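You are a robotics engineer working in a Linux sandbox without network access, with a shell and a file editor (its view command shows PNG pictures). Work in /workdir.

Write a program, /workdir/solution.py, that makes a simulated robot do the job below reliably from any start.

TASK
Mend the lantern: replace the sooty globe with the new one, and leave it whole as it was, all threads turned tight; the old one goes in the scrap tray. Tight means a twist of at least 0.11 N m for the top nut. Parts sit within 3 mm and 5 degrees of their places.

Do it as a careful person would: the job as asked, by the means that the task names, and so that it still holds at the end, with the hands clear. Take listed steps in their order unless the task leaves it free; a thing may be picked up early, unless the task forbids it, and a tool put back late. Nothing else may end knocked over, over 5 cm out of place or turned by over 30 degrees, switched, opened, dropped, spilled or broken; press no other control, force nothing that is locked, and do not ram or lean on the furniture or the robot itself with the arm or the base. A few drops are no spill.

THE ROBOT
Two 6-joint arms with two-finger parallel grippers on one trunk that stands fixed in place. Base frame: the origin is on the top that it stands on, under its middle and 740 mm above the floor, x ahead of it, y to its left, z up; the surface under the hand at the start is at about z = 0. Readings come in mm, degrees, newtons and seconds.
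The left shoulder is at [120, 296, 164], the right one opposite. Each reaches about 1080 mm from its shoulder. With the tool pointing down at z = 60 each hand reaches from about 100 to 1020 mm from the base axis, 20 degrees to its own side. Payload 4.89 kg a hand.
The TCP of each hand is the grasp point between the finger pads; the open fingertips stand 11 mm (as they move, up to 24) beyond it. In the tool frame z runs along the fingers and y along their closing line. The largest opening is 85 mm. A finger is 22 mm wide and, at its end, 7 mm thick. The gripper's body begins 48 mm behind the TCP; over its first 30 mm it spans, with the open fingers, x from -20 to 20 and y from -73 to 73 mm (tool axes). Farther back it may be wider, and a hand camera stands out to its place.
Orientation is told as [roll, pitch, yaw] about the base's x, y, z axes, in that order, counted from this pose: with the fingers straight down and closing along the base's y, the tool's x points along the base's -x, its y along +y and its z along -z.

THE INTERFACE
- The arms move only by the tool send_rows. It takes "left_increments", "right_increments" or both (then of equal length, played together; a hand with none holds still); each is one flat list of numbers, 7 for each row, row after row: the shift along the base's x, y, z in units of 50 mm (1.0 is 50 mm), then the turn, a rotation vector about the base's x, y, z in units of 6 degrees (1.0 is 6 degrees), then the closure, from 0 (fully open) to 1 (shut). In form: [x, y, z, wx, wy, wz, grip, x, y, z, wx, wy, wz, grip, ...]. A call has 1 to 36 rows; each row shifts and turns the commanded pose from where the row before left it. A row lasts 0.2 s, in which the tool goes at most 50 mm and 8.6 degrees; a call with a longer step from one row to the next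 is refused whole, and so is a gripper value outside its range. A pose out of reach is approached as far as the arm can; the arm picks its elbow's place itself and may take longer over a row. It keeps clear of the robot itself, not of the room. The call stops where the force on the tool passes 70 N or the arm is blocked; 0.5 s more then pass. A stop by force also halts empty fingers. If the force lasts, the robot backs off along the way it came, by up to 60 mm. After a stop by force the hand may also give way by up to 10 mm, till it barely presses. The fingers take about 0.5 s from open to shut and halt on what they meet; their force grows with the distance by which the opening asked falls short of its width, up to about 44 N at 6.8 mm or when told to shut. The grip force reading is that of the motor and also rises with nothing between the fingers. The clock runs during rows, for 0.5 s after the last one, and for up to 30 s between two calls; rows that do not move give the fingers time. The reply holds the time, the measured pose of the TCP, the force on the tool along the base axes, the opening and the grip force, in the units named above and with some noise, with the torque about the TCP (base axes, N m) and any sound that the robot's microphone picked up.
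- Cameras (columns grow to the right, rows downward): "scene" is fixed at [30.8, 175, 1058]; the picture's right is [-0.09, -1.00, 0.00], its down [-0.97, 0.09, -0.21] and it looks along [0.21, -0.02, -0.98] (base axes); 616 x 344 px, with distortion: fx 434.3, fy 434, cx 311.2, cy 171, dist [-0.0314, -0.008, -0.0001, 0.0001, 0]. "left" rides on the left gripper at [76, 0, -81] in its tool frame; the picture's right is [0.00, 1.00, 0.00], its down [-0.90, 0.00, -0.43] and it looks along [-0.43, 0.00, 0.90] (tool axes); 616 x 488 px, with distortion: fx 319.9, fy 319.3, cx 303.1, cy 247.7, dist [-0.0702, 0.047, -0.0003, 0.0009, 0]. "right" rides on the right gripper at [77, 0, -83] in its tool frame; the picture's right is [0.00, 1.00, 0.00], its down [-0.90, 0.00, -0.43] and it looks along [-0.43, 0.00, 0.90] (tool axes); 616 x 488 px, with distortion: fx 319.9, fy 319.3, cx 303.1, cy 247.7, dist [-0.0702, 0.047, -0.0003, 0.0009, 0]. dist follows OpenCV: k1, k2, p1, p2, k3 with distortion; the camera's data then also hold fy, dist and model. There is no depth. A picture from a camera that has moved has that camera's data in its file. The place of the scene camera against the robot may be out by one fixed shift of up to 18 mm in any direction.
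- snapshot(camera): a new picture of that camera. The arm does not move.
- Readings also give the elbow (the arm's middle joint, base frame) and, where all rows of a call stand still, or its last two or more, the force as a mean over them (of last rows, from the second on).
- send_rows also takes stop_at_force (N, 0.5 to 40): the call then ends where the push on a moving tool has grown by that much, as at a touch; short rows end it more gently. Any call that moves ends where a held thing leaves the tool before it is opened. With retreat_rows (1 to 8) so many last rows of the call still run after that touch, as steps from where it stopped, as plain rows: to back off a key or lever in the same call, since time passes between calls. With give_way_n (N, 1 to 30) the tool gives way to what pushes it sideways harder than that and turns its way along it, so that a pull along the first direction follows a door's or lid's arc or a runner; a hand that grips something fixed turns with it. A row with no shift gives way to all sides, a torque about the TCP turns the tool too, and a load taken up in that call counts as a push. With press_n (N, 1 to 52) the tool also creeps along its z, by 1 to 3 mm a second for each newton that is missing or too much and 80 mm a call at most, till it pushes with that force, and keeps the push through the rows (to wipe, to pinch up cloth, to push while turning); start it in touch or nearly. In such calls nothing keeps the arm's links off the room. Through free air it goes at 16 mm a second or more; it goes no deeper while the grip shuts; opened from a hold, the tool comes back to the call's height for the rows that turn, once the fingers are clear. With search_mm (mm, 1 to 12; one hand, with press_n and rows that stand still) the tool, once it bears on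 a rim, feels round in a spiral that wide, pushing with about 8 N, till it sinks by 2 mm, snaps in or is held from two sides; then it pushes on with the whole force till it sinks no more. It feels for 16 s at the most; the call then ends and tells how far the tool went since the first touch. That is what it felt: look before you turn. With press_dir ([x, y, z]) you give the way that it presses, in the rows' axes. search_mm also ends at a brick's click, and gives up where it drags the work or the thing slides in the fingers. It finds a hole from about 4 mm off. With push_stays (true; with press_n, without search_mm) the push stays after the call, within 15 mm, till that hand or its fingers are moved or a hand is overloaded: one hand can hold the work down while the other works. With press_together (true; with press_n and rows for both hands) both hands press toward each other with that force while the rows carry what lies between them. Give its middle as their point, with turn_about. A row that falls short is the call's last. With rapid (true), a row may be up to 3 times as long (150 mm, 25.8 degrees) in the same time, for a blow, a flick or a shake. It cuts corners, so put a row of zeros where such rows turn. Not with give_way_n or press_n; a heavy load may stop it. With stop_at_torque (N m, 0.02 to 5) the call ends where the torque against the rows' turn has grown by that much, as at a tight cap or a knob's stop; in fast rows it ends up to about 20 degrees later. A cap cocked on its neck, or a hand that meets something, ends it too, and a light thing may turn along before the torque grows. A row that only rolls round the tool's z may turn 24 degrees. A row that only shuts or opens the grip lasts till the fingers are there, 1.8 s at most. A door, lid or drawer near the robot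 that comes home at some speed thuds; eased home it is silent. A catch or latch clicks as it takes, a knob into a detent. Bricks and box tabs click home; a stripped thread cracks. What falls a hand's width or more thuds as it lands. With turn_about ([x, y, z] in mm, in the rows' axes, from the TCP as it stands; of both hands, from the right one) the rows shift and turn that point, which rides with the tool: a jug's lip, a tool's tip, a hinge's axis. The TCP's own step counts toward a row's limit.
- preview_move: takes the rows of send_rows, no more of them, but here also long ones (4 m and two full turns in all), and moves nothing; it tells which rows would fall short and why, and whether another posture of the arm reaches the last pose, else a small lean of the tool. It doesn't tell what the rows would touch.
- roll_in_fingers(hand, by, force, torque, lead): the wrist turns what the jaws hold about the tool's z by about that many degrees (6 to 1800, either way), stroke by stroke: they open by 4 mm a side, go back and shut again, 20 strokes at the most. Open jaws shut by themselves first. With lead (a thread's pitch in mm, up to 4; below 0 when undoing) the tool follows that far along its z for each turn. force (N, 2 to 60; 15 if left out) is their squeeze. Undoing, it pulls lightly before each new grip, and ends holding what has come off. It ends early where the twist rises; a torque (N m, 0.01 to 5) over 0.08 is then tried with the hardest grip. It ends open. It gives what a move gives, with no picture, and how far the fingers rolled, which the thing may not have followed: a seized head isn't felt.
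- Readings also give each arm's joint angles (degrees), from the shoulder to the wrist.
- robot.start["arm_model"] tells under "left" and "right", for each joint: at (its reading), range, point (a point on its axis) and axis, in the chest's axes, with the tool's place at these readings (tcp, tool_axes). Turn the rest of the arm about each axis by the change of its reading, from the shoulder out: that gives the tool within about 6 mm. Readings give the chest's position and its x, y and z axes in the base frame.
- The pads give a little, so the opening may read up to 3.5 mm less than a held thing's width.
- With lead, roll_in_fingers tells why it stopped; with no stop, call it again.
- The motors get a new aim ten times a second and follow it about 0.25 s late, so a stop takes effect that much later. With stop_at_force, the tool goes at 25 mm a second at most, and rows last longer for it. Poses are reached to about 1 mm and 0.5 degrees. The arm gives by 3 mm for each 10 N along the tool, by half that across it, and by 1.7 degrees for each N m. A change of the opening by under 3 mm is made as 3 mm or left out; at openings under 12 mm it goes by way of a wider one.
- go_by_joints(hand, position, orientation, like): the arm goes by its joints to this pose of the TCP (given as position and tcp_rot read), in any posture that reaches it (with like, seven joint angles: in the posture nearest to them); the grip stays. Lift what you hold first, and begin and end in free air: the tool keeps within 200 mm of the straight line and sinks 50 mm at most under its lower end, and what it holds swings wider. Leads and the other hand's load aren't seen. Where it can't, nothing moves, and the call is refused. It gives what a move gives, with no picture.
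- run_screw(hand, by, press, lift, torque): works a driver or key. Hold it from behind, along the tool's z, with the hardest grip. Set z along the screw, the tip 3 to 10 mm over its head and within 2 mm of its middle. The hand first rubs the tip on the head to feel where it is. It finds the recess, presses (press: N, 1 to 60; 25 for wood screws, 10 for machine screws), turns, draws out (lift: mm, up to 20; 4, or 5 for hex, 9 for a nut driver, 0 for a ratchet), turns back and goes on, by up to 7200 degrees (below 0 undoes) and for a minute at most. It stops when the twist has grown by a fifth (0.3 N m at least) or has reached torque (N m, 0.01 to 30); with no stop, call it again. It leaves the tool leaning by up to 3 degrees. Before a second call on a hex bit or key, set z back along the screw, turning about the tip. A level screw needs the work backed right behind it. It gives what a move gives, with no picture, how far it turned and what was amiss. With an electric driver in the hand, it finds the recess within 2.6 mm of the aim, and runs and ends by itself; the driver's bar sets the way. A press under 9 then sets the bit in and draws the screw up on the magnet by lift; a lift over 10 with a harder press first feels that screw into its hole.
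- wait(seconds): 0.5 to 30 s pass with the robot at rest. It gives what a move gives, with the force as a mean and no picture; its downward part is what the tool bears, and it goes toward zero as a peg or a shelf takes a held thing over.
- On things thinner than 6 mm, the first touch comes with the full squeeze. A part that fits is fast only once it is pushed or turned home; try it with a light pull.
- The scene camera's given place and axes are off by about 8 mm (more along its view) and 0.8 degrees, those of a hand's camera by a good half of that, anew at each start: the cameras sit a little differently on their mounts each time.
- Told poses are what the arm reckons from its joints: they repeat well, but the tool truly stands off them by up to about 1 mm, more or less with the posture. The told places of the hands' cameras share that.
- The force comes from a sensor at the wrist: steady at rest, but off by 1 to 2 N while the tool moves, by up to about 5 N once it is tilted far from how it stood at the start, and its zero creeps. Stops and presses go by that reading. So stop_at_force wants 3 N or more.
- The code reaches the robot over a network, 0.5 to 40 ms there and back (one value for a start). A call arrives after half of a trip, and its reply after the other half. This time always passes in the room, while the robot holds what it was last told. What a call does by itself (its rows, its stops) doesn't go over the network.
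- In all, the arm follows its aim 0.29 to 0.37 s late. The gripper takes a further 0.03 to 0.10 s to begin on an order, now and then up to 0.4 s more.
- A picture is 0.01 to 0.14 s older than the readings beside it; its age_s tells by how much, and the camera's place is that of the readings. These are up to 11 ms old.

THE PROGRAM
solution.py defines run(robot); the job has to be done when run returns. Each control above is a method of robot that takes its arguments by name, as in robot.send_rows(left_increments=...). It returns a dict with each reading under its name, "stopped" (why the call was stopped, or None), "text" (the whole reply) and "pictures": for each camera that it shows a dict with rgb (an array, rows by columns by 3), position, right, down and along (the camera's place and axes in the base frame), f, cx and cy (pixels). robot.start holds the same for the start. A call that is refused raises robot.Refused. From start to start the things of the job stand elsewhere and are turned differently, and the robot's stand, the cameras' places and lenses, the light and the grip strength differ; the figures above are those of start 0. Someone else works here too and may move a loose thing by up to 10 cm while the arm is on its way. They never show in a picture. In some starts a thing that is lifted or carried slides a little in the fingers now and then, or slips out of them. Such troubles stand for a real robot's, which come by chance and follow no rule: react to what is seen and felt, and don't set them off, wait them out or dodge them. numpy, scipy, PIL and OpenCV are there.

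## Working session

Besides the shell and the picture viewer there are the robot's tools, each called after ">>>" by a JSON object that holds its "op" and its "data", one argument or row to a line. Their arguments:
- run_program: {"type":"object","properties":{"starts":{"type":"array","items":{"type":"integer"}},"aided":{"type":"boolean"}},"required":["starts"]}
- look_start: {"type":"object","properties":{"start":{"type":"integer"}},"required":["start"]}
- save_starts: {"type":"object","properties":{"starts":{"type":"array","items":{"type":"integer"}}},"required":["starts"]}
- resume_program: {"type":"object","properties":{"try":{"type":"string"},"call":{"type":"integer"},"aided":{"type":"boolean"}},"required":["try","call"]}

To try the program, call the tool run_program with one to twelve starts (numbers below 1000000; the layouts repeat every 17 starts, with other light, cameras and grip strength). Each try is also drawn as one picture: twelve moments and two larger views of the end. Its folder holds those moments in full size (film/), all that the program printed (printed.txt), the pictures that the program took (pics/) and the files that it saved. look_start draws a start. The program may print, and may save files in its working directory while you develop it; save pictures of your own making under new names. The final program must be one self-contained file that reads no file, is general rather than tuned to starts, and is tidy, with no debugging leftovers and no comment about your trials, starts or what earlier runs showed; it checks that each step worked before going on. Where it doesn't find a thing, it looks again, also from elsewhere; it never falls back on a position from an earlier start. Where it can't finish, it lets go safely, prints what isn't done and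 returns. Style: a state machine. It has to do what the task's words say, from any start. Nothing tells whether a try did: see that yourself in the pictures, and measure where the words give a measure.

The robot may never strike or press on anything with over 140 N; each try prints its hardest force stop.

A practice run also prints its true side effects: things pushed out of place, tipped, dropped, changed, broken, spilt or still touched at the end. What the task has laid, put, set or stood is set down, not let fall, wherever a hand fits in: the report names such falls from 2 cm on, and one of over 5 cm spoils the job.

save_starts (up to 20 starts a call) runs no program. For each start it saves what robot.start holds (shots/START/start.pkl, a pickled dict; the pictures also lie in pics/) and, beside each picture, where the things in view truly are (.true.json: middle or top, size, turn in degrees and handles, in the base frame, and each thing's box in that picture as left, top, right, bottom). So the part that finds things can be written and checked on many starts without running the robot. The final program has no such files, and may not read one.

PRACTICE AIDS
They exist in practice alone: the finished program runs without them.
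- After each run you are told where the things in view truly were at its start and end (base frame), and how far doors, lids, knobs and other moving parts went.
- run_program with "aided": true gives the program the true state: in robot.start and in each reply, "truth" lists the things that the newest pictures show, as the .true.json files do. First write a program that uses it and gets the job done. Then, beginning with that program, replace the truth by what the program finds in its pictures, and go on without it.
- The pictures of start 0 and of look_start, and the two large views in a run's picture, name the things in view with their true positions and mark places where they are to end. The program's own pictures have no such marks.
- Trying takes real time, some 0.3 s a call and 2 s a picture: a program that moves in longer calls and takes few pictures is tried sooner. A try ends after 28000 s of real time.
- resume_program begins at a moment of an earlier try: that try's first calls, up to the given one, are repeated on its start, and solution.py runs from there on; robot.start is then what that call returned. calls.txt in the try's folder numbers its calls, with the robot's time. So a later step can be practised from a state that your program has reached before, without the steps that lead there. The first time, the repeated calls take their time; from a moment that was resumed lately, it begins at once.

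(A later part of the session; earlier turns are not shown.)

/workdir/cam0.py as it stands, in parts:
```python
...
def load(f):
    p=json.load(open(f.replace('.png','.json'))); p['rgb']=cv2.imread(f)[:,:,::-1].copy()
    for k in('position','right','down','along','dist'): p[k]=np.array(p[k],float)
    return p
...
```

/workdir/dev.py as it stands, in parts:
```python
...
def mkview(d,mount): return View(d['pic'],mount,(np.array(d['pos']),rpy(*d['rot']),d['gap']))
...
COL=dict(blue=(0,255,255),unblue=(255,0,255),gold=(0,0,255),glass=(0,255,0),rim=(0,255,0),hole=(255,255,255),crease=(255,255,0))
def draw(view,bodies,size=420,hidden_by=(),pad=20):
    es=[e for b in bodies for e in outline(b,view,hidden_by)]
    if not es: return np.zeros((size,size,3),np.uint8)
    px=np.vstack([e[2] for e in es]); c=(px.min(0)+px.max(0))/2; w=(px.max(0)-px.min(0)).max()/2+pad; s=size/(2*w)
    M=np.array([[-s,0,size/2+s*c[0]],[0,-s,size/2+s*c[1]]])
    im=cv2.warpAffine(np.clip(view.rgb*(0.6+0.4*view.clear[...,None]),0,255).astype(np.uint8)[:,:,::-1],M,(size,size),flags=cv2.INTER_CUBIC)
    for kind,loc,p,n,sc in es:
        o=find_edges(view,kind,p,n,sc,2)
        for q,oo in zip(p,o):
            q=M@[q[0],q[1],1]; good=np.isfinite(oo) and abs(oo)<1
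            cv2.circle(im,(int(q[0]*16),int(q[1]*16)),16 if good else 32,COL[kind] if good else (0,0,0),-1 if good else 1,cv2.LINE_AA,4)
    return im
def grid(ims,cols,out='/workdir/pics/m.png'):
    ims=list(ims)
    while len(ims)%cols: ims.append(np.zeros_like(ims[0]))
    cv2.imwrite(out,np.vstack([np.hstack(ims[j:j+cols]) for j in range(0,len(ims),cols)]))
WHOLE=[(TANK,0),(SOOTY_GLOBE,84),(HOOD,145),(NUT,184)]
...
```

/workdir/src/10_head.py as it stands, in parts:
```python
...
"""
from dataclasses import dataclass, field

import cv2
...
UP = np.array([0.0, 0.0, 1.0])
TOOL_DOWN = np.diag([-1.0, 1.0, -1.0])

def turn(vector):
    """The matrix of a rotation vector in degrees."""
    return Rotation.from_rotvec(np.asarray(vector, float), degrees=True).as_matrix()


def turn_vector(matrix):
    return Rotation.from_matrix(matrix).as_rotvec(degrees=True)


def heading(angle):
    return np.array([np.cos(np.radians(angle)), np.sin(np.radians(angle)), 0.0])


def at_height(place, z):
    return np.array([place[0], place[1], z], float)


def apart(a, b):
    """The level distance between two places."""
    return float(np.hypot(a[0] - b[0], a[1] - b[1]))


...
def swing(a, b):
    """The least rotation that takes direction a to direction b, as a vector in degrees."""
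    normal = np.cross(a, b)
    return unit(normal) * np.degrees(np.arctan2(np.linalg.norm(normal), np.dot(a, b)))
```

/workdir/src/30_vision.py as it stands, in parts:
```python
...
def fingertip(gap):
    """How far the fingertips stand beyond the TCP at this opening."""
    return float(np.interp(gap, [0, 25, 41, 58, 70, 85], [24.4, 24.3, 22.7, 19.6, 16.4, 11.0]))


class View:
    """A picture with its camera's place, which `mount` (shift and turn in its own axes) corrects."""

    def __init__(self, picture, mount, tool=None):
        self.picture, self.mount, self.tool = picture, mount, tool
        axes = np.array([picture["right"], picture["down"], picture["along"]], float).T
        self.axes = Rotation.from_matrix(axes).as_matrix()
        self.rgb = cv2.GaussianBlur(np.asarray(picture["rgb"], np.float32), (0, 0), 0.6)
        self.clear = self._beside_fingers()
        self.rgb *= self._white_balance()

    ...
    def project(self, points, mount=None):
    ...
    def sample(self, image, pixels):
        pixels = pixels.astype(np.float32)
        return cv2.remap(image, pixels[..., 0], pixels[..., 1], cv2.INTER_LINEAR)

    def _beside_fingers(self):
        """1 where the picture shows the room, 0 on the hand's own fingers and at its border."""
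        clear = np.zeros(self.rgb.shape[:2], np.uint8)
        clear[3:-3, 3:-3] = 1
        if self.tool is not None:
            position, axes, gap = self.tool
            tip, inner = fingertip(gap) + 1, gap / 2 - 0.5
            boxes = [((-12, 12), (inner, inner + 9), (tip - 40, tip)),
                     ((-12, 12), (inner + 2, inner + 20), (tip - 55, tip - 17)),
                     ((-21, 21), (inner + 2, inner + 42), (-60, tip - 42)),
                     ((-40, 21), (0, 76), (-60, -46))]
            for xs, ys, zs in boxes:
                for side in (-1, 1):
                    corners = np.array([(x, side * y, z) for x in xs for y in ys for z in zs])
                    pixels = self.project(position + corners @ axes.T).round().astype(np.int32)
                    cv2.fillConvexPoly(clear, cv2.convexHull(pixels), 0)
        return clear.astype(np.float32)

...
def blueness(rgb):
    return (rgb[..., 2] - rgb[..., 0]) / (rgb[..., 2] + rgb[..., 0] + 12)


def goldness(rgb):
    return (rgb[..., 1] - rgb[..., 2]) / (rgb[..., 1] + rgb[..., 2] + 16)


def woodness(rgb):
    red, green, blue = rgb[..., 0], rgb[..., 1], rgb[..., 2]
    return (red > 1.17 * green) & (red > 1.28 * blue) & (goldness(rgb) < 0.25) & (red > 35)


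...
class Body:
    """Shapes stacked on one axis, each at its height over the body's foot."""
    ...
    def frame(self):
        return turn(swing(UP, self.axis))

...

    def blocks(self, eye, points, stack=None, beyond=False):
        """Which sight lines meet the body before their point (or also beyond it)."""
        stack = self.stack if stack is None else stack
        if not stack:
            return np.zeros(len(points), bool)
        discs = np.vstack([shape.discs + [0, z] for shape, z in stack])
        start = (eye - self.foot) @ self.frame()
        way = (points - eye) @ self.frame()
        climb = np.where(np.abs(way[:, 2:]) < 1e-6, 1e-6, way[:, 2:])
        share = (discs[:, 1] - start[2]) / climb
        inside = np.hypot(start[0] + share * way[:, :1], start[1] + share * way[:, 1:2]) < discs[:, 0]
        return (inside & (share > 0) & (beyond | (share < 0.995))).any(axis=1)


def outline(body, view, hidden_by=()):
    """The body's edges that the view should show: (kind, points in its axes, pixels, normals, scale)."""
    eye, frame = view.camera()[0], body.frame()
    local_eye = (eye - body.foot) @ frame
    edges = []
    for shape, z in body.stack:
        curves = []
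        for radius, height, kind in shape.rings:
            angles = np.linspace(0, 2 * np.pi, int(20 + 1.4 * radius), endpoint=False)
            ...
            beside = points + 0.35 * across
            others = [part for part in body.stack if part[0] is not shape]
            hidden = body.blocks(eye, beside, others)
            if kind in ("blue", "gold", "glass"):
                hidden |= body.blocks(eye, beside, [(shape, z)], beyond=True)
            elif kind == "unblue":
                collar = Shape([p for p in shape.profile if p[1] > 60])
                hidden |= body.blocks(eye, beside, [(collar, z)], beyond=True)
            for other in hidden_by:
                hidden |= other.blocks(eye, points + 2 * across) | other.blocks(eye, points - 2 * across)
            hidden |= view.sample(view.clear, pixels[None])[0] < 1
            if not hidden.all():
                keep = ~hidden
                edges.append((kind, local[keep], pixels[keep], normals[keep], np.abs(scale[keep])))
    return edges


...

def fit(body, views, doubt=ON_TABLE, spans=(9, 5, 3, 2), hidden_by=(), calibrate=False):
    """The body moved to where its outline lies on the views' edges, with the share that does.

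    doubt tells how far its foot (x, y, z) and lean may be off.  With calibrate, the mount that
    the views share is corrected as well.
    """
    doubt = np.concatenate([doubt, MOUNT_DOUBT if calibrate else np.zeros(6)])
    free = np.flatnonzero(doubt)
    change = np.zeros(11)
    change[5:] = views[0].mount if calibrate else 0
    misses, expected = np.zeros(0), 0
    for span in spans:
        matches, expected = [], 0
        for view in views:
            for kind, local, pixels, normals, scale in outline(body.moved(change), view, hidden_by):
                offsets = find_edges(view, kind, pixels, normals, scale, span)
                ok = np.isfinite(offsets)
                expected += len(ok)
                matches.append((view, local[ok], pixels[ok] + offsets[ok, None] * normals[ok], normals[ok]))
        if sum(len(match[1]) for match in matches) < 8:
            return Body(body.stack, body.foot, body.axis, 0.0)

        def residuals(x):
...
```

View /workdir/start0/pics/000_scene.png

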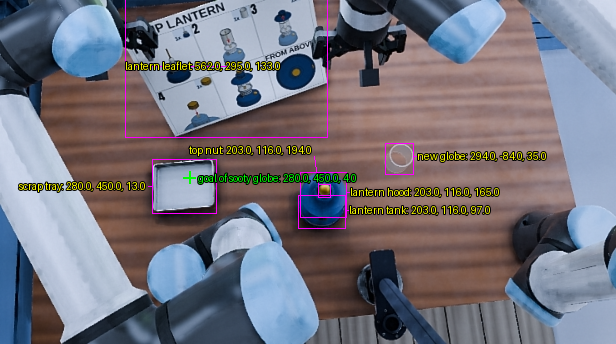

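```bash
cd /workdir && cat > t3.py <<'EOF'
from dev import *
ims=[]
for s in (7,4,15,2):
    D={d['tag']:d for d in pickle.load(open(f'runs/012_start{s}/data.pkl','rb'))}
    for t in ('s1','s2','s3','s4'):
        ims.append(cv2.resize(np.asarray(D[t]['pic']['rgb'])[::-1,::-1,::-1].copy(),(462,366)))
grid(ims,4)
for s in range(17):
    T={}
    for f in glob.glob(f'shots/{s}/pics/*.true.json'):
        for t in json.load(open(f))['things']:
            if 'centre' in t: T[t['name']]=t
    st=pickle.load(open(f'shots/{s}/start.pkl','rb'))
    print(s,*[(k[:9],[int(v) for v in T[k]['centre'][:2]],int(T[k]['yaw'])) if k in T else (k[:9],None) for k in ('lantern tank','new globe','scrap tray','lantern leaflet')],st['left_position'],st['right_position'],st['left_tcp_rot'],st['right_tcp_rot'])
EOF
python t3.py
```

```text
0 ('lantern t', [203, 116], -94) ('new globe', [294, -84], -116) ('scrap tra', [280, 450], -90) ('lantern l', [562, 295], -74) [441.1, 455.2, 376.7] [384.9, 54.7, 397.6] [0.0, 0.0, 0.0] [0.0, 0.0, 0.1]
1 ('lantern t', [205, 12], -112) ('new globe', [341, -254], -153) ('scrap tra', None) ('lantern l', [582, 356], -91) [526.1, 307.5, 403.1] [526.9, -193.2, 390.2] [0.0, -0.1, 0.1] [0.0, 0.0, 0.0]
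2 ('lantern t', [299, -58], -126) ('new globe', [228, -249], 33) ('scrap tra', None) ('lantern l', [629, 155], -89) [466.7, 86.4, 390.7] [535.7, -394.9, 412.0] [0.0, 0.0, 0.0] [-0.1, 0.0, -0.2]
3 ('lantern t', [161, 127], -91) ('new globe', [204, -34], 99) ('scrap tra', [280, 450], -90) ('lantern l', [619, 384], -106) [421.0, 462.8, 358.9] [388.2, 11.9, 370.9] [0.0, 0.0, 0.0] [0.1, 0.0, 0.0]
4 ('lantern t', [223, 199], -165) ('new globe', [141, 48], 125) ('scrap tra', None) ('lantern l', [623, 162], -117) [484.5, 603.9, 415.6] [387.2, 29.0, 384.3] [-0.1, 0.1, 0.0] [0.0, 0.0, 0.0]
5 ('lantern t', [337, 168], -169) ('new globe', [164, 102], -106) ('scrap tra', [445, 403], -135) ('lantern l', None) [484.3, 513.1, 379.8] [382.5, 67.6, 439.6] [0.0, 0.0, 0.0] [0.0, 0.0, 0.0]
6 ('lantern t', [177, 13], -163) ('new globe', [110, -125], -75) ('scrap tra', None) ('lantern l', [590, 75], -144) [491.7, 270.3, 446.7] [382.6, -64.9, 459.0] [0.0, -0.1, 0.0] [0.1, 0.0, 0.0]
7 ('lantern t', [40, 153], -113) ('new globe', [251, 69], -57) ('scrap tra', None) ('lantern l', [554, 64], -127) [452.8, 601.1, 359.6] [512.6, -281.3, 359.2] [0.0, 0.0, -0.1] [0.0, 0.1, 0.1]
8 ('lantern t', [216, 108], -68) ('new globe', [99, -43], 29) ('scrap tra', None) ('lantern l', [572, 24], -148) [482.0, 522.2, 415.2] [474.5, 14.2, 411.3] [0.0, -0.1, 0.0] [0.0, 0.0, 0.0]
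9 ('lantern t', [230, 111], -146) ('new globe', [103, 162], 62) ('scrap tra', [445, 403], -135) ('lantern l', None) [361.2, 539.4, 401.6] [387.8, 21.6, 430.5] [0.0, 0.0, 0.0] [0.1, 0.1, 0.1]
10 ('lantern t', [131, -15], -95) ('new globe', [199, -178], -23) ('scrap tra', [191, 146], 7) ('lantern l', [517, 388], -100) [464.4, 98.4, 359.4] [500.3, -253.6, 419.4] [0.0, 0.0, 0.0] [0.1, -0.1, -0.1]
11 ('lantern t', [273, 1], -154) ('new globe', [102, 90], 52) ('scrap tra', None) ('lantern l', [650, 211], -149) [481.2, 381.7, 447.6] [468.9, -73.4, 458.6] [0.0, 0.0, 0.0] [0.0, -0.1, 0.0]
12 ('lantern t', [206, 155], -168) ('new globe', [181, -94], 16) ('scrap tra', [445, 403], -135) ('lantern l', None) [386.4, 537.1, 360.0] [383.8, 57.4, 364.2] [0.0, 0.0, 0.0] [0.0, 0.1, 0.0]
13 ('lantern t', [287, 135], -73) ('new globe', [49, 114], -126) ('scrap tra', None) ('lantern l', [679, 149], -134) [434.7, 664.8, 459.8] [470.4, 66.5, 418.4] [0.1, 0.0, -0.1] [-0.1, -0.1, -0.1]
14 ('lantern t', [207, 47], -109) ('new globe', [295, -127], 3) ('scrap tra', None) ('lantern l', [562, 404], -91) [550.2, 411.1, 395.0] [382.7, -66.3, 450.1] [0.0, 0.0, 0.0] [0.0, 0.1, -0.1]
15 ('lantern t', [193, 47], -146) ('new globe', [73, -87], 46) ('scrap tra', None) ('lantern l', [547, 22], -152) [506.0, 387.0, 438.8] [465.3, -94.2, 405.6] [0.0, 0.0, 0.1] [0.0, 0.0, 0.0]
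16 ('lantern t', [249, -3], -67) ('new globe', [140, -173], -132) ('scrap tra', [375, 332], -135) ('lantern l', [670, 185], -137) [516.7, 218.8, 357.8] [539.8, -152.6, 370.9] [0.0, 0.0, 0.0] [0.0, 0.1, 0.0]
```

View /workdir/pics/m.png

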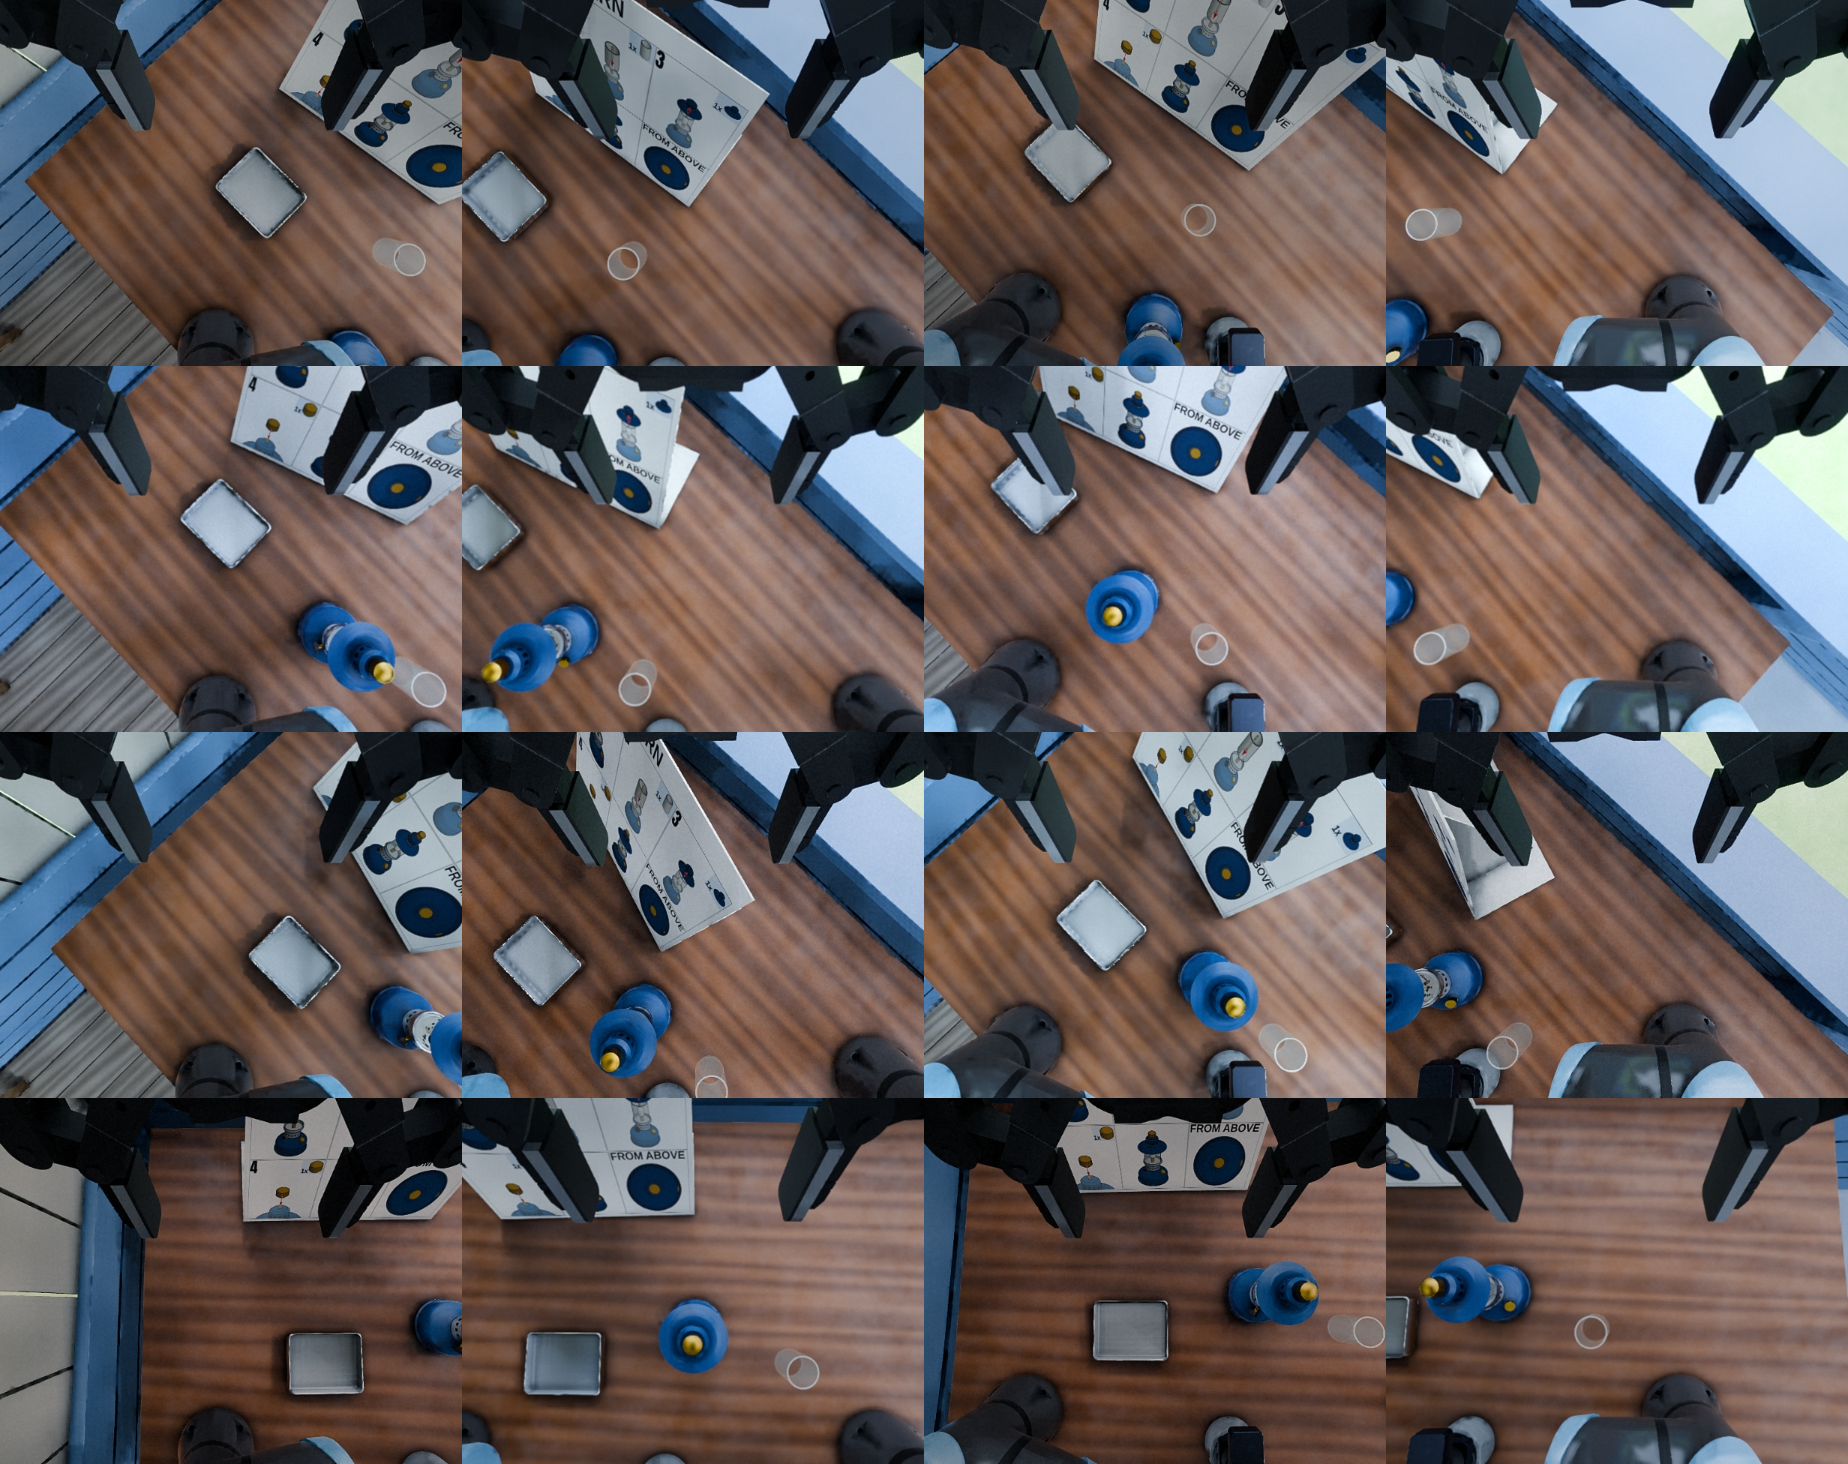

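```bash
cd /workdir && df -h . | tail -1 && python - <<'EOF'
import pickle,pprint
st=pickle.load(open('shots/3/start.pkl','rb'))
print([k for k in st])
pprint.pprint(st['arm_model'],width=200,compact=True)
print({k:(v if k!='rgb' else v.shape) for k,v in st['pictures']['left'].items()})
EOF
ls runs; ls runs/012_start7; cat runs/012_start7/calls.txt | head -8; grep -h -o "stopped[^']*\|\['[^]]*'\]" runs/00[3-9]*/printed.txt runs/01[01]*/printed.txt | sed 's/[0-9.-]\+/N/g' | sort | uniq -c | sort -rn | head -30
```

```text
/dev/vda        252G  1.6G   80G   2% /
['stopped', 'text', 'time', 'left_position', 'left_tcp_rot', 'left_force', 'left_ft_torque', 'left_finger_gap', 'left_finger_force', 'left_joint angles', 'left_elbow', 'right_position', 'right_tcp_rot', 'right_force', 'right_ft_torque', 'right_finger_gap', 'right_finger_force', 'right_joint angles', 'right_elbow', 'chest position', 'chest axes', 'pictures', 'arm_model']
{'left': {'at': [-28.41, -20.98, 0.01, 105.11, 84.15, 89.99, -28.41],
          'axis': [[0.0, 0.0, -1.0], [-0.4757, 0.8796, 0.0], [0.0, 0.0, 0.0], [-0.4757, 0.8796, 0.0], [0.4757, -0.8796, 0.0], [0.8796, 0.4757, 0.0003], [-0.0004, 0.0001, 1.0]],
          'point': [[60.0, 420.0, 0.0], [125.7, 298.6, 0.0], [125.7, 298.6, 0.0], [-70.5, 341.5, 396.9], [272.5, 527.0, 437.0], [332.9, 415.3, 437.0], [420.9, 462.8, 337.0]],
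          'range': [[-170.0, 170.0], [-95.0, 112.0], [0.0, 0.0], [2.0, 164.0], [-66.0, 273.0], [-170.0, 170.0], [-175.0, 175.0]],
          'slides': [False, False, False, False, False, False, False],
          'tcp': [420.9, 462.8, 194.9],
          'tool_axes': [[-1.0, 0.0, -0.0004], [0.0, 1.0, -0.0001], [0.0004, -0.0001, -1.0]]},
 'right': {'at': [38.44, 4.64, 0.0, 81.68, 86.37, 89.97, 38.48],
           'axis': [[0.0, 0.0, 1.0], [-0.6217, 0.7833, 0.0], [0.0, 0.0, 0.0], [-0.6217, 0.7833, 0.0], [0.6217, -0.7833, 0.0], [-0.7833, -0.6217, -0.0008], [0.0003, 0.0009, -1.0]],
           'point': [[60.0, -420.0, 0.0], [-25.8, -311.9, 0.0], [-25.8, -311.9, 0.0], [82.6, -393.1, 423.6], [389.0, -150.0, 448.8], [310.0, -50.5, 448.8], [388.4, 11.8, 348.9]],
           'range': [[-170.0, 170.0], [-95.0, 112.0], [0.0, 0.0], [2.0, 164.0], [-66.0, 273.0], [-170.0, 170.0], [-175.0, 175.0]],
           'slides': [False, False, False, False, False, False, False],
           'tcp': [388.4, 11.9, 206.8],
           'tool_axes': [[-1.0, 0.0008, -0.0003], [0.0008, 1.0, 0.0009], [0.0003, 0.0009, -1.0]]}}
{'position': array([343.5, 463.7, 441.6]), 'right': array([-7.e-04,  1.e+00,  3.e-04]), 'down': array([9.024e-01, 4.000e-04, 4.310e-01]), 'along': array([ 4.310e-01,  5.000e-04, -9.024e-01]), 'f': 319.9, 'cx': 303.1, 'cy': 247.7, 'fy': 319.3, 'dist': array([-0.0702,  0.047 , -0.0003,  0.0009,  0.    ]), 'model': 'radial', 'age_s': 0.039, 'rgb': (488, 616, 3)}
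002_start0
003_start0
004_start0
005_start0
006_start0
007_start0
008_start0
009_start0
010_start0
011_start0
012_start15
012_start2
012_start4
012_start7
calls.txt
data.pkl
film
film.png
pics
printed.txt
solution.py
tab.pkl
1 1.9 s send_rows
2 1.9 s snapshot
3 1.9 s snapshot
4 3.7 s send_rows
5 3.7 s snapshot
6 3.7 s snapshot
7 5.8 s send_rows
8 5.8 s preview_move
     13 ['stops so far: N, the hardest at N N']
      6 ['fingers rolled: N', 'strokes: N']
      4 stopped in row N (right hand): the force on the tool changed by as much as was asked; the commanded pose now lies on the row
      1 stopped in row N (right hand): the torque grew by the amount asked; th [
      1 stopped in row N (right hand): the force on the tool changed by as mu [
      1 stopped
      1 ['stopped', 'text', 'time', 'left_position', 'left_tcp_rot', 'left_force', 'left_mean force', 'left_ft_torque', 'left_finger_gap', 'left_finger_force', 'left_joint angles', 'left_elbow', 'right_position', 'right_tcp_rot', 'right_force', 'right_mean force', 'right_ft_torque', 'right_finger_gap', 'right_finger_force', 'right_joint angles', 'right_elbow', 'chest position', 'chest axes', 'fingers rolled', 'strokes', 'truth', 'pictures']
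```

```bash
cd /workdir && cat > src/40_search.py <<'EOF'
# ---------------------------------------------------------------------------------------------
# Searching

WORK_AREA = (np.array([-100.0, -520.0]), np.array([700.0, 760.0]))
SIGNS = {  # what shows round a thing's axis: (mark, height, inner radius, outer radius, weight)
    "lantern": [("blue", 31, 36, 50, 1.0), ("wood", 0, 72, 90, 0.5)],
    "hood": [("blue", 4, 24, 48, 1.0), ("wood", 0, 57, 67, 1.0)],
    "nut": [("gold", 17, 0, 9, 1.0), ("wood", 0, 26, 40, 1.0)],
    "globe": [("ridge", 70, 26.3, 29.5, 1.0)]}


def area_round(place, reach):
    return place[:2] - reach, place[:2] + reach


class Chart:
    """A level grid over an area, on which views are laid out as seen from above."""

    def __init__(self, area, cell):
        self.cell = cell
        x, y = (np.arange(low, high, cell) for low, high in zip(*area))
        self.places = np.stack([*np.meshgrid(x, y, indexing="ij"), np.zeros((len(x), len(y)))], axis=-1)

    def mark(self, view, name, z):
        """How strongly each cell at height z shows the mark (0 to 1), and whether it is in view."""
        pixels = view.project(self.places + z * UP)
        rgb, seen = view.sample(view.rgb, pixels), view.sample(view.clear, pixels)
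        if name == "ridge":
            light = rgb[..., 1:].mean(axis=-1)
            shown = np.clip((light - cv2.medianBlur(light.clip(0, 255).astype(np.uint8), 7)) / 15, 0, 1)
        else:
            shown = {"blue": lambda: blueness(rgb) > 0.2, "gold": lambda: goldness(rgb) > 0.25,
                     "wood": lambda: woodness(rgb),
                     "grey": lambda: (np.abs(blueness(rgb) - 0.02) < 0.15) & (rgb[..., 1] > 30)}[name]()
        return shown * seen, seen

    def offsets(self, reach):
        steps = self.cell * np.arange(-int(reach / self.cell), int(reach / self.cell) + 1)
        return np.meshgrid(steps, steps, indexing="ij")

    @staticmethod
    def share(marked, patch, least_seen=0.5):
        """For each cell, the marked share of the patch round it; 0 where too little is in view."""
        patch = patch.astype(np.float32) / patch.sum()
        shown, seen = (cv2.filter2D(m.astype(np.float32), -1, patch, borderType=cv2.BORDER_CONSTANT)
                       for m in marked)
        return np.clip(shown / np.maximum(seen, least_seen), 0, 1)

    def peaks(self, score, count, least):
        score, found = score.copy(), []
        while len(found) < count and score.max() > least:
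            found.append(self.places[np.unravel_index(score.argmax(), score.shape)])
            score[np.linalg.norm(self.places - found[-1], axis=-1) < 25] = 0
        return found


def candidates(view, signs, area, z=0.0):
    """The likeliest places in the area for a thing with these signs, standing at height z."""
    chart, score = Chart(area, 2.0), 1.0
    for name, height, inner, outer, weight in signs:
        radius = np.hypot(*chart.offsets(outer))
        ring = (radius >= inner) & (radius <= outer)
        score = score * chart.share(chart.mark(view, name, z + height), ring, 0.7) ** weight
    return [at_height(place, z) for place in chart.peaks(score, 3, 0.3)]


def find_tray(view, area):
    """The middle of the grey oblong on the wood, and how well the view shows one."""
    chart = Chart(area, 4.0)
    grey, wood = chart.mark(view, "grey", TRAY_SIZE[2] - 5), chart.mark(view, "wood", TRAY_SIZE[2] - 5)
    x, y = chart.offsets(130)
    best, place = 0.0, None
    for angle in range(0, 180, 6):
        c, s, _ = heading(angle)
        beyond = np.maximum(np.abs(c * x + s * y) - TRAY_SIZE[0] / 2, np.abs(c * y - s * x) - TRAY_SIZE[1] / 2)
        score = chart.share(grey, (beyond < 0) & (beyond > -25), 0.6)
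        score *= chart.share(wood, (beyond > 4) & (beyond < 24), 0.6)
        if score.max() > best:
            best, place = float(score.max()), chart.peaks(score, 1, 0.0)[0]
    return place, best


def bare_wood(views, chart):
    """The cells in which some view shows the bare top."""
    bare = np.zeros(chart.places.shape[:2], bool)
    for view in views:
        bare |= cv2.erode(chart.mark(view, "wood", 0)[0], np.ones((2, 2), np.uint8)) > 0.9
    return bare


EOF
cat > t4.py <<'EOF'
from dev import *
import time
ims=[]
for s in (7,4,15,2):
    D={d['tag']:d for d in pickle.load(open(f'runs/012_start{s}/data.pkl','rb'))}
    T={}
    for d in D.values():
        for t in d['truth'] or []:
            if 'centre' in t: T[t['name']]=np.array(t['centre'])
    vs=[]
    for tag in ('s1','s2','s3','s4'):
        v=mkview(D[tag],np.zeros(6)); vs.append(v); t0=time.time(); line=f'{s} {tag}'
        for nm,tn,stack in (('lantern','lantern tank',WHOLE),('globe','new globe',[(GLOBE,0)]),('hood','lantern tank',[(HOOD,0)]),('nut','lantern tank',[(NUT,0)])):
            r=[fit(Body(stack,c),[v],spans=(6,4,2,2)) for c in candidates(v,SIGNS[nm],WORK_AREA)]
            line+=f' | {nm} '+' '.join(f'{apart(b.foot,T[tn]):.0f}:{b.support:.2f}' for b in r)
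        p,q=find_tray(v,WORK_AREA)
        print(line,'| tray',f'{apart(p,T["scrap tray"]):.0f}:{q:.2f}',round(time.time()-t0,1))
    ch=Chart(WORK_AREA,5.); b=bare_wood(vs,ch)
    ims.append(cv2.resize(np.dstack([b[::-1,::-1]*255]*3).astype(np.uint8),None,fx=2,fy=2,interpolation=0))
grid(ims,2)
EOF
python t4.py
```

```text
7 s1 | lantern 6:0.78 786:0.02 431:0.35 | globe 5:0.96 190:0.16 275:0.34 | hood 13:0.37 41:0.11 25:0.09 | nut  | tray 4:0.97 1.3
7 s2 | lantern 7:1.00 715:0.03 685:0.04 | globe 4:0.99 246:0.17 162:0.15 | hood 6:0.59 36:0.14 36:0.13 | nut  | tray 8:0.98 1.2
7 s3 | lantern 5:0.71 5:0.72 433:0.18 | globe 5:1.00 229:0.16 234:0.17 | hood 10:0.31 667:0.15 41:0.20 | nut  | tray 4:0.96 1.2
7 s4 | lantern 29:0.20 733:0.05 21:0.08 | globe 5:0.98 223:0.28 236:0.12 | hood 6:0.43 42:0.19 43:0.17 | nut  | tray 697:0.64 1.2
4 s1 | lantern 8:0.57 8:0.59 96:0.05 | globe 8:0.82 90:0.22 155:0.13 | hood 11:0.24 100:0.15 19:0.20 | nut  | tray 8:0.97 1.2
4 s2 | lantern 6:0.32 4:0.23 99:0.14 | globe 1:0.67 167:0.24 239:0.15 | hood 7:0.23 118:0.19 117:0.22 | nut 50:0.29 170:0.38 | tray 3:0.95 1.3
4 s3 | lantern 31:0.04 6:0.68 6:0.63 | globe 6:0.99 174:0.31 120:0.13 | hood 14:0.35 29:0.17 34:0.15 | nut  | tray 4:0.77 1.2
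4 s4 | lantern 2:1.00 286:0.04 721:0.06 | globe 6:0.61 100:0.17 333:0.41 | hood 10:0.57 49:0.14 46:0.13 | nut  | tray 784:0.61 1.1
15 s1 | lantern 651:0.01 655:0.02 715:0.01 | globe 181:0.42 670:0.13 237:0.17 | hood 4:0.30 713:0.13 639:0.11 | nut  | tray 6:0.94 1.2
15 s2 | lantern 4:0.36 4:0.44 77:0.06 | globe 8:0.97 183:0.21 616:0.00 | hood 8:0.32 40:0.20 548:0.15 | nut  | tray 2:0.94 1.2
15 s3 | lantern 68:0.04 4:0.61 4:0.61 | globe 5:0.91 119:0.18 129:0.15 | hood 8:0.24 76:0.15 18:0.15 | nut  | tray 4:0.97 1.2
15 s4 | lantern 102:0.14 1:0.60 2:0.59 | globe 5:0.75 177:0.32 414:0.23 | hood 6:0.23 38:0.15 127:0.32 | nut 44:0.29 | tray 297:0.78 1.4
2 s1 | lantern 3:0.93 3:0.94 708:0.03 | globe 642:0.13 426:0.13 443:0.28 | hood 7:0.34 7:0.25 29:0.18 | nut 654:0.00 | tray 4:0.94 1.2
2 s2 | lantern 21:0.04 2:0.74 2:0.72 | globe 5:0.98 199:0.31 467:0.11 | hood 11:0.22 45:0.17 39:0.18 | nut 382:0.00 | tray 4:0.94 1.2
2 s3 | lantern 2:0.28 3:0.40 688:0.03 | globe 3:0.68 143:0.22 338:0.20 | hood 7:0.30 666:0.10 26:0.15 | nut  | tray 7:0.98 1.2
2 s4 | lantern 6:0.60 6:0.58 107:0.06 | globe 1:0.95 292:0.18 367:0.30 | hood 114:0.22 3:0.25 113:0.16 | nut 163:0.41 | tray 496:0.64 1.3
```

View /workdir/pics/m.png

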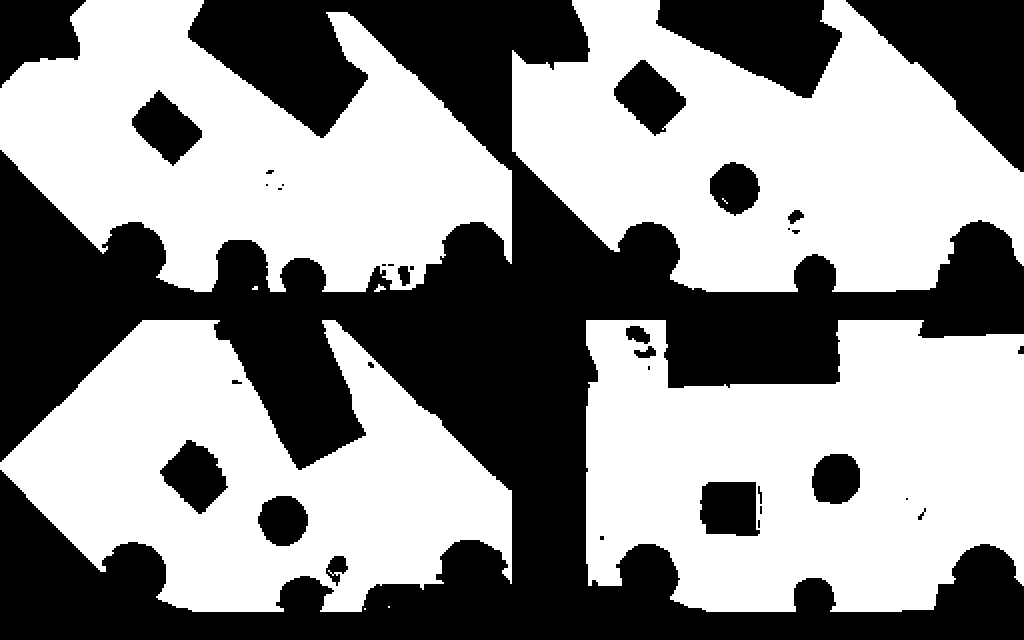

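```bash
cd /workdir && grep -h "stop_at_force" runs/00[6-9]*/printed.txt runs/01[01]*/printed.txt | cut -c1-330 | head -40; echo; sed -n 1,45p runs/009_start0/printed.txt | cut -c1-230
```

```text
3 send_rows {'stop_at_force': 3} t 265.1 r [419.8, -149.6, 24.2] [0.2, -0.3, 0.3] F [0.3, 0.9, 1.1] T [-0.14, 0.02, 0.01] gap 25.3 17.8 ["stopped in row 13 (right hand): the force on the tool changed by as much as was asked; the commanded pose now lies on the row's line, as far along as the tool got"]
25 send_rows {'stop_at_force': 3} t 297.2 r [331.2, -229.8, 44.4] [-0.1, 0.0, -0.2] F [0.2, 0.3, 0.7] T [-0.01, -0.03, -0.03] gap 40.6 20.7 ["stopped in row 11 (right hand): the force on the tool changed by as much as was asked; the commanded pose now lies on the row's line, as far along as the tool got"]
3 send_rows {'stop_at_force': 3} t 543.5 r [200.2, 116.9, 216.6] [0.1, 0.0, 90.1] F [-0.8, 1.2, 0.6] T [-0.03, -0.03, 0.02] gap 25.3 20.9 ['stops so far: 1, the hardest at 124 N', "stopped in row 12 (right hand): the force on the tool changed by as much as was asked; the commanded pose now lies on the row's line, as far along as

touch 543.4 [200.1 116.3 217. ] [0.1, -0.1, 90.1] F [-0.1, 1.2, 0.6] T 0.0 25.3 21.3 stopped in row 12 (right hand): the force on the tool changed by as mu ['stops so far: 1, the hardest at 124 N']
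       [('tank', [199.0, 117.0, 97.0], -47.0, 0), (' nut', [200.0, 115.0, 204.0], -27.0, 1)]
start 546.5 [199.4 116.1 213.2] [0.3, -0.1, -90.0] F [-1.5, -2.5, 3.0] T 0.02 25.3 21.5  ['stops so far: 1, the hardest at 124 N']
       [('tank', [199.0, 117.0, 97.0], -47.0, 0), (' nut', [199.0, 117.0, 200.0], 154.0, 0)]
0 556.3 [199.9 116.5 211.7] [0.0, 0.0, -89.8] F [0.0, 1.9, 0.3] T 0.01 25.0 21.0  ['stops so far: 1, the hardest at 124 N']
       [('tank', [200.0, 116.0, 97.0], -48.0, 0), (' nut', [200.0, 116.0, 200.0], -25.0, 0)]
1 566.1 [200.1 116.9 213. ] [0.0, 0.0, -89.9] F [0.5, 3.1, 0.0] T 0.02 25.0 21.2  ['stops so far: 1, the hardest at 124 N']
       [('tank', [200.0, 116.0, 98.0], -48.0, 0), (' nut', [200.0, 116.0, 199.0], 156.0, 0)]
2 574.4 [200.4 117.2 212.6] [0.1, -0.1, -90.2] F [0.0, 2.7, 0.1] T 0.02 25.0 20.9  ['stops so far: 1, the hardest at 124 N']
3 583.3 [200.7 117.1 212. ] [0.1, 0.1, -90.0] F [0.0, 3.1, 0.6] T 0.04 25.0 21.2  ['stops so far: 1, the hardest at 124 N']
4 592.4 [200.5 116.7 211.5] [0.1, -0.1, -90.4] F [1.5, 2.2, 0.1] T 0.03 25.0 19.8  ['stops so far: 1, the hardest at 124 N']
5 602.1 [201.  115.8 211. ] [-0.1, 0.0, -89.8] F [0.8, 2.6, 0.2] T 0.02 25.0 19.7  ['stops so far: 1, the hardest at 124 N']
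6 611.9 [200.4 116.3 211. ] [0.1, 0.0, -90.3] F [2.3, 2.9, 2.3] T 0.02 24.3 20.8  ['stops so far: 1, the hardest at 124 N']
7 621.8 [200.7 116.9 209.9] [0.2, -0.1, -90.1] F [2.2, 2.1, 0.3] T 0.03 24.3 20.6  ['stops so far: 1, the hardest at 124 N']
8 632.1 [200.5 116.1 209.3] [0.3, 0.1, -90.2] F [2.9, 2.0, 0.3] T 0.01 24.3 20.6  ['stops so far: 1, the hardest at 124 N']
9 641.5 [200.6 116.2 208.8] [0.2, 0.0, -90.1] F [2.9, -0.2, 0.6] T 0.0 24.3 20.0  ['stops so far: 1, the hardest at 124 N']
10 650.5 [200.7 116.  208.5] [0.2, -0.4, -89.8] F [2.4, -0.1, 0.4] T 0.02 24.3 21.1  ['stops so far: 1, the hardest at 124 N']
11 658.6 [199.2 115.7 207.6] [-0.1, 0.2, -15.0] F [1.1, 0.5, 0.5] T -0.11 24.3 21.5 stopped in row 9 (right hand): the torque grew by the amount asked; th ['stops so far: 1, the hardest at 124 N']
       [('tank', [199.0, 116.0, 97.0], -58.0, 0), (' nut', [199.0, 116.0, 194.0], -120.0, 0)]
```

```bash
cd /workdir && python - <<'EOF'
import re
p='src/10_head.py'; s=open(p).read()
s=s.replace("from dataclasses import dataclass, field\n","import copy\nfrom dataclasses import dataclass, field\nfrom enum import Enum, auto\n")
s=s.replace('''def turn(vector):''','''class Trouble(Exception):
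    """A step has not worked out."""


def turn(vector):''')
open(p,'w').write(s)
p='src/30_vision.py'; s=open(p).read()
s=s.replace('''    def _beside_fingers(self):''','''    def without(self, bodies):
        """The same view, blind where these bodies stand."""
        view = copy.copy(self)
        view.clear = self.clear.copy()
        circle = np.array([heading(angle) for angle in range(0, 360, 15)])
        for body in bodies:
            for shape, z in body.stack:
                local = np.vstack([(radius + 2.5) * circle + (z + height) * UP for radius, height in shape.profile])
                pixels = self.project(body.foot + local @ body.frame().T).round().astype(np.int32)
                cv2.fillConvexPoly(view.clear, cv2.convexHull(pixels), 0)
        return view

    def _beside_fingers(self):''')
s=s.replace("def outline(body, view, hidden_by=()):","def outline(body, view):")
s=s.replace('''            for other in hidden_by:
                hidden |= other.blocks(eye, points + 2 * across) | other.blocks(eye, points - 2 * across)
''','')
s=s.replace(", hidden_by=(), calibrate=False",", calibrate=False").replace("view, hidden_by):","view):")
s=s.replace('''    def blocks(self, eye, points, stack=None, beyond=False):
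        """Which sight lines meet the body before their point (or also beyond it)."""
        stack = self.stack if stack is None else stack
''','''    def blocks(self, eye, points, stack, beyond=False):
        """Which sight lines meet these of its shapes before their point (or also beyond it)."""
''')
s=s.replace("def __init__(self, picture, mount, tool=None):","def __init__(self, picture, mount, tool):")
s=s.replace('''        if self.tool is not None:
            position, axes, gap = self.tool
            tip, inner = fingertip(gap) + 1, gap / 2 - 0.5
            boxes = [((-12, 12), (inner, inner + 9), (tip - 40, tip)),
                     ((-12, 12), (inner + 2, inner + 20), (tip - 55, tip - 17)),
                     ((-21, 21), (inner + 2, inner + 42), (-60, tip - 42)),
                     ((-40, 21), (0, 76), (-60, -46))]
            for xs, ys, zs in boxes:
                for side in (-1, 1):
                    corners = np.array([(x, side * y, z) for x in xs for y in ys for z in zs])
                    pixels = self.project(position + corners @ axes.T).round().astype(np.int32)
                    cv2.fillConvexPoly(clear, cv2.convexHull(pixels), 0)
''','''        position, axes, gap = self.tool
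        tip, inner = fingertip(gap) + 1, gap / 2 - 0.5
        boxes = [((-12, 12), (inner, inner + 9), (tip - 40, tip)),
                 ((-12, 12), (inner + 2, inner + 20), (tip - 55, tip - 17)),
                 ((-21, 21), (inner + 2, inner + 42), (-60, tip - 42)),
                 ((-40, 21), (0, 76), (-60, -46))]
        for xs, ys, zs in boxes:
            for side in (-1, 1):
                corners = np.array([(x, side * y, z) for x in xs for y in ys for z in zs])
                pixels = self.project(position + corners @ axes.T).round().astype(np.int32)
                cv2.fillConvexPoly(clear, cv2.convexHull(pixels), 0)
''')
open(p,'w').write(s)
p='dev.py'; s=open(p).read()
s=s.replace("hidden_by=(),","").replace(",hidden_by","")
open(p,'w').write(s)
EOF
cat > src/50_arm.py <<'EOF'
# ---------------------------------------------------------------------------------------------
# The arms

ROW_SHIFT, ROW_TURN, MOST_ROWS = 50.0, 6.0, 36
TRAVEL_FLOOR = 295.0   # nothing on the table stands as high as this
TOUCH = 3.5
HAND = np.array(       # balls (x, y, z, radius) that cover the open hand, in tool axes
    [(0, side * y, z, r) for side in (-1, 1) for y, z, r in ((44, 5, 13), (52, -25, 20), (52, -60, 23))]
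    + [(0, 0, -72, 24), (0, 0, -115, 40), (0, 0, -160, 42), (0, 0, -200, 45), (0, 0, -242, 55),
       (80, 0, -90, 32), (50, 0, -125, 25)], float)


@dataclass
class Pose:
    """A pose of the TCP: its yaw runs on past half a turn, and its lean is a level rotation vector."""
    position: np.ndarray
    yaw: float
    lean: np.ndarray = field(default_factory=lambda: np.zeros(3))

    def axes(self):
        return turn(self.lean) @ turn(self.yaw * UP) @ TOOL_DOWN

    def at(self, z):
        return Pose(at_height(self.position, z), self.yaw, self.lean)

    def moved(self, shift=0.0, yaw=0.0):
        return Pose(self.position + shift, self.yaw + yaw, self.lean)

    def toward(self, other, share):
        return Pose(*(a + share * (b - a) for a, b in
                      ((self.position, other.position), (self.yaw, other.yaw), (self.lean, other.lean))))

    def angle_to(self, other):
        return abs(other.yaw - self.yaw) + float(np.linalg.norm(other.lean - self.lean))

    def distance_to(self, other):
        return float(np.linalg.norm(other.position - self.position))


class Arm:
    """One arm: `aim` is the pose last asked of it, `pose` the one it reports."""

    def __init__(self, robot, side):
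        self.robot, self.side = robot, side
        self.base = at_height(robot.start["arm_model"][side]["point"][0], 0)
        self.outward = np.sign(self.base[1])
        self.home = Pose(np.array([370.0, 440.0 * self.outward, 400.0]), 0.0)
        self.mount, self.calibrated = np.zeros(6), False
        self.closure = 0.0
        self.load = None   # what it holds, as a Body in tool axes
        self.aim = self.home
        self._read(robot.start)
        self.aim = self.pose

    def _read(self, reply):
        def reading(name):
            return np.array(reply[f"{self.side}_{name}"], float)

        rotation = Rotation.from_euler("xyz", reading("tcp_rot"), degrees=True).as_matrix()
        lean = swing(UP, rotation @ UP)
        yaw = turn_vector(turn(-lean) @ rotation)[2]
        self.pose = Pose(reading("position"), self.aim.yaw + (yaw - self.aim.yaw + 180) % 360 - 180, lean)
        self.force, self.twist = reading("force"), float(reading("ft_torque")[2])
        self.gap, self.squeeze = float(reading("finger_gap")), float(reading("finger_force"))

    def look(self):
        picture = self.robot.snapshot(camera=self.side)["pictures"][self.side]
        return View(picture, self.mount, (self.pose.position, self.pose.axes(), self.gap))

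    # What it holds

    def carried(self, pose=None):
        """The load as a body in the base frame."""
        pose = pose or self.pose
        return Body(self.load.stack, pose.position + pose.axes() @ self.load.foot, pose.axes() @ self.load.axis)

    def carry(self, body):
        axes = self.pose.axes()
        self.load = Body(body.stack, (body.foot - self.pose.position) @ axes, body.axis @ axes)

    def pose_for(self, foot, yaw):
        """The pose in which the load stands upright with its foot at this place."""
        lean = swing(self.carried(Pose(foot, yaw)).axis, UP)
        return Pose(foot - Pose(foot, yaw, lean).axes() @ self.load.foot, yaw, lean)

    def travel_height(self):
        return TRAVEL_FLOOR + (max(self.load.foot[2], 25.0) if self.load else 25.0)

    # Its own shape

    def bearing(self, place):
        """The way that the arm points when its hand hangs over this place."""
        x, y, _ = place - self.base
        sidestep = np.arcsin(min(134 / np.hypot(x, y), 1.0))
        return float(np.degrees(np.arctan2(y, x) + self.outward * sidestep))

    def balls(self, pose):
        """Balls that cover the hand and the wrist in this pose."""
        bearing = self.bearing(pose.position)
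        wrist = pose.position + 242 * UP - 100 * heading(bearing)
        wrists = [wrist + reach * heading(bearing + 90 * self.outward) for reach in (0, 70, 140)]
        centres = np.vstack([pose.position + HAND[:, :3] @ pose.axes().T, wrists])
        return np.column_stack([centres, np.append(HAND[:, 3], [55, 55, 60])])

    # Moving

    def _rows(self, path):
        rows = []
        for a, b in zip([self.aim] + path, path):
            rows += [*(b.position - a.position) / ROW_SHIFT, *turn_vector(b.axes() @ a.axes().T) / ROW_TURN,
                     self.closure]
        return {f"{self.side}_increments": [float(number) for number in rows]}

    def _divide(self, poses, step, angle):
        path = []
        for a, b in zip([self.aim] + poses, poses):
            count = int(max(a.distance_to(b) / step, a.angle_to(b) / angle)) + 1
            path += [a.toward(b, (i + 1) / count) for i in range(count)]
        return path

    def _route(self, pose):
        """Up, round the arm's base at a safe height, and down to the pose."""
        z = max(self.travel_height(), pose.position[2])
        start, end = self.aim.at(max(z, self.aim.position[2])), pose.at(z)
        ways = np.array([start.position, end.position])[:, :2] - self.base[:2]
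        reaches, angles = np.hypot(*ways.T), np.degrees(np.arctan2(ways[:, 1], ways[:, 0]))
        route = []
        for share in np.linspace(0, 1, int(abs(angles[1] - angles[0]) / 20) + 2):
            on_line = start.toward(end, share)
            place = self.base + np.interp(share, (0, 1), reaches) * heading(np.interp(share, (0, 1), angles))
            route.append(Pose(at_height(place, on_line.position[2]), on_line.yaw, on_line.lean))
        return route + [pose]

    def can_reach(self, *poses):
        """Whether the arm gets to the first pose by the safe route, and from there to the others."""
        path = self._divide(self._route(poses[0]) + list(poses[1:]), 500, 90)
        try:
            return "short" not in self.robot.preview_move(**self._rows(path))["text"]
        except self.robot.Refused:
            return False

    def move(self, *poses, step=40.0, angle=8.0, **guards):
        """Go through the poses by step mm or angle degrees a row; tell whether it was stopped."""
        path = self._divide(list(poses), step, angle)
        path.append(path[-1])
        stopped = False
        while path and not stopped:
            part, path = path[:MOST_ROWS], path[MOST_ROWS:]
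            reply = self.robot.send_rows(**self._rows(part), **guards)
            stopped = bool(reply["stopped"])
            before, self.aim = self.aim, part[-1]
            if stopped:
                self.aim = before.toward(self.aim, 0.5)
            self._read(reply)
        if stopped or "press_n" in guards:
            self.aim = Pose(at_height(self.aim.position, self.pose.position[2]), self.pose.yaw, self.aim.lean)
        if self.aim.distance_to(self.pose) > 2.0 or self.aim.angle_to(self.pose) > 2.0:
            self.aim = self.pose
        return stopped

    def go(self, *poses, **pace):
        """Move through free air, and make sure of arriving."""
        for way in (poses, poses[-1:]):
            if self.move(*way, **pace):
                raise Trouble(f"the {self.side} hand was stopped on its way")
            if self.pose.distance_to(poses[-1]) <= 2.0 and self.pose.angle_to(poses[-1]) <= 2.0:
                return
        raise Trouble(f"the {self.side} hand falls short")

    def rise(self):
        if self.aim.position[2] < self.travel_height() - 1:
            self.go(self.aim.at(self.travel_height()))

    def travel(self, pose):
        self.rise()
        if self.aim.distance_to(pose) > 0.5 or self.aim.angle_to(pose) > 0.5:
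            self.go(*self._route(pose), step=30.0 if self.load else 45.0)

    def feel(self, z, step, force=TOUCH):
        """Go straight up or down to this height; tell whether something was met first."""
        return self.move(self.aim.at(z), step=step, stop_at_force=force)

    def grip(self, closure):
        self.closure = closure
        self.move(self.aim)

    def let_go(self):
        self.load = None
        self.grip(0.0)


EOF
```

```text
(no output)
```

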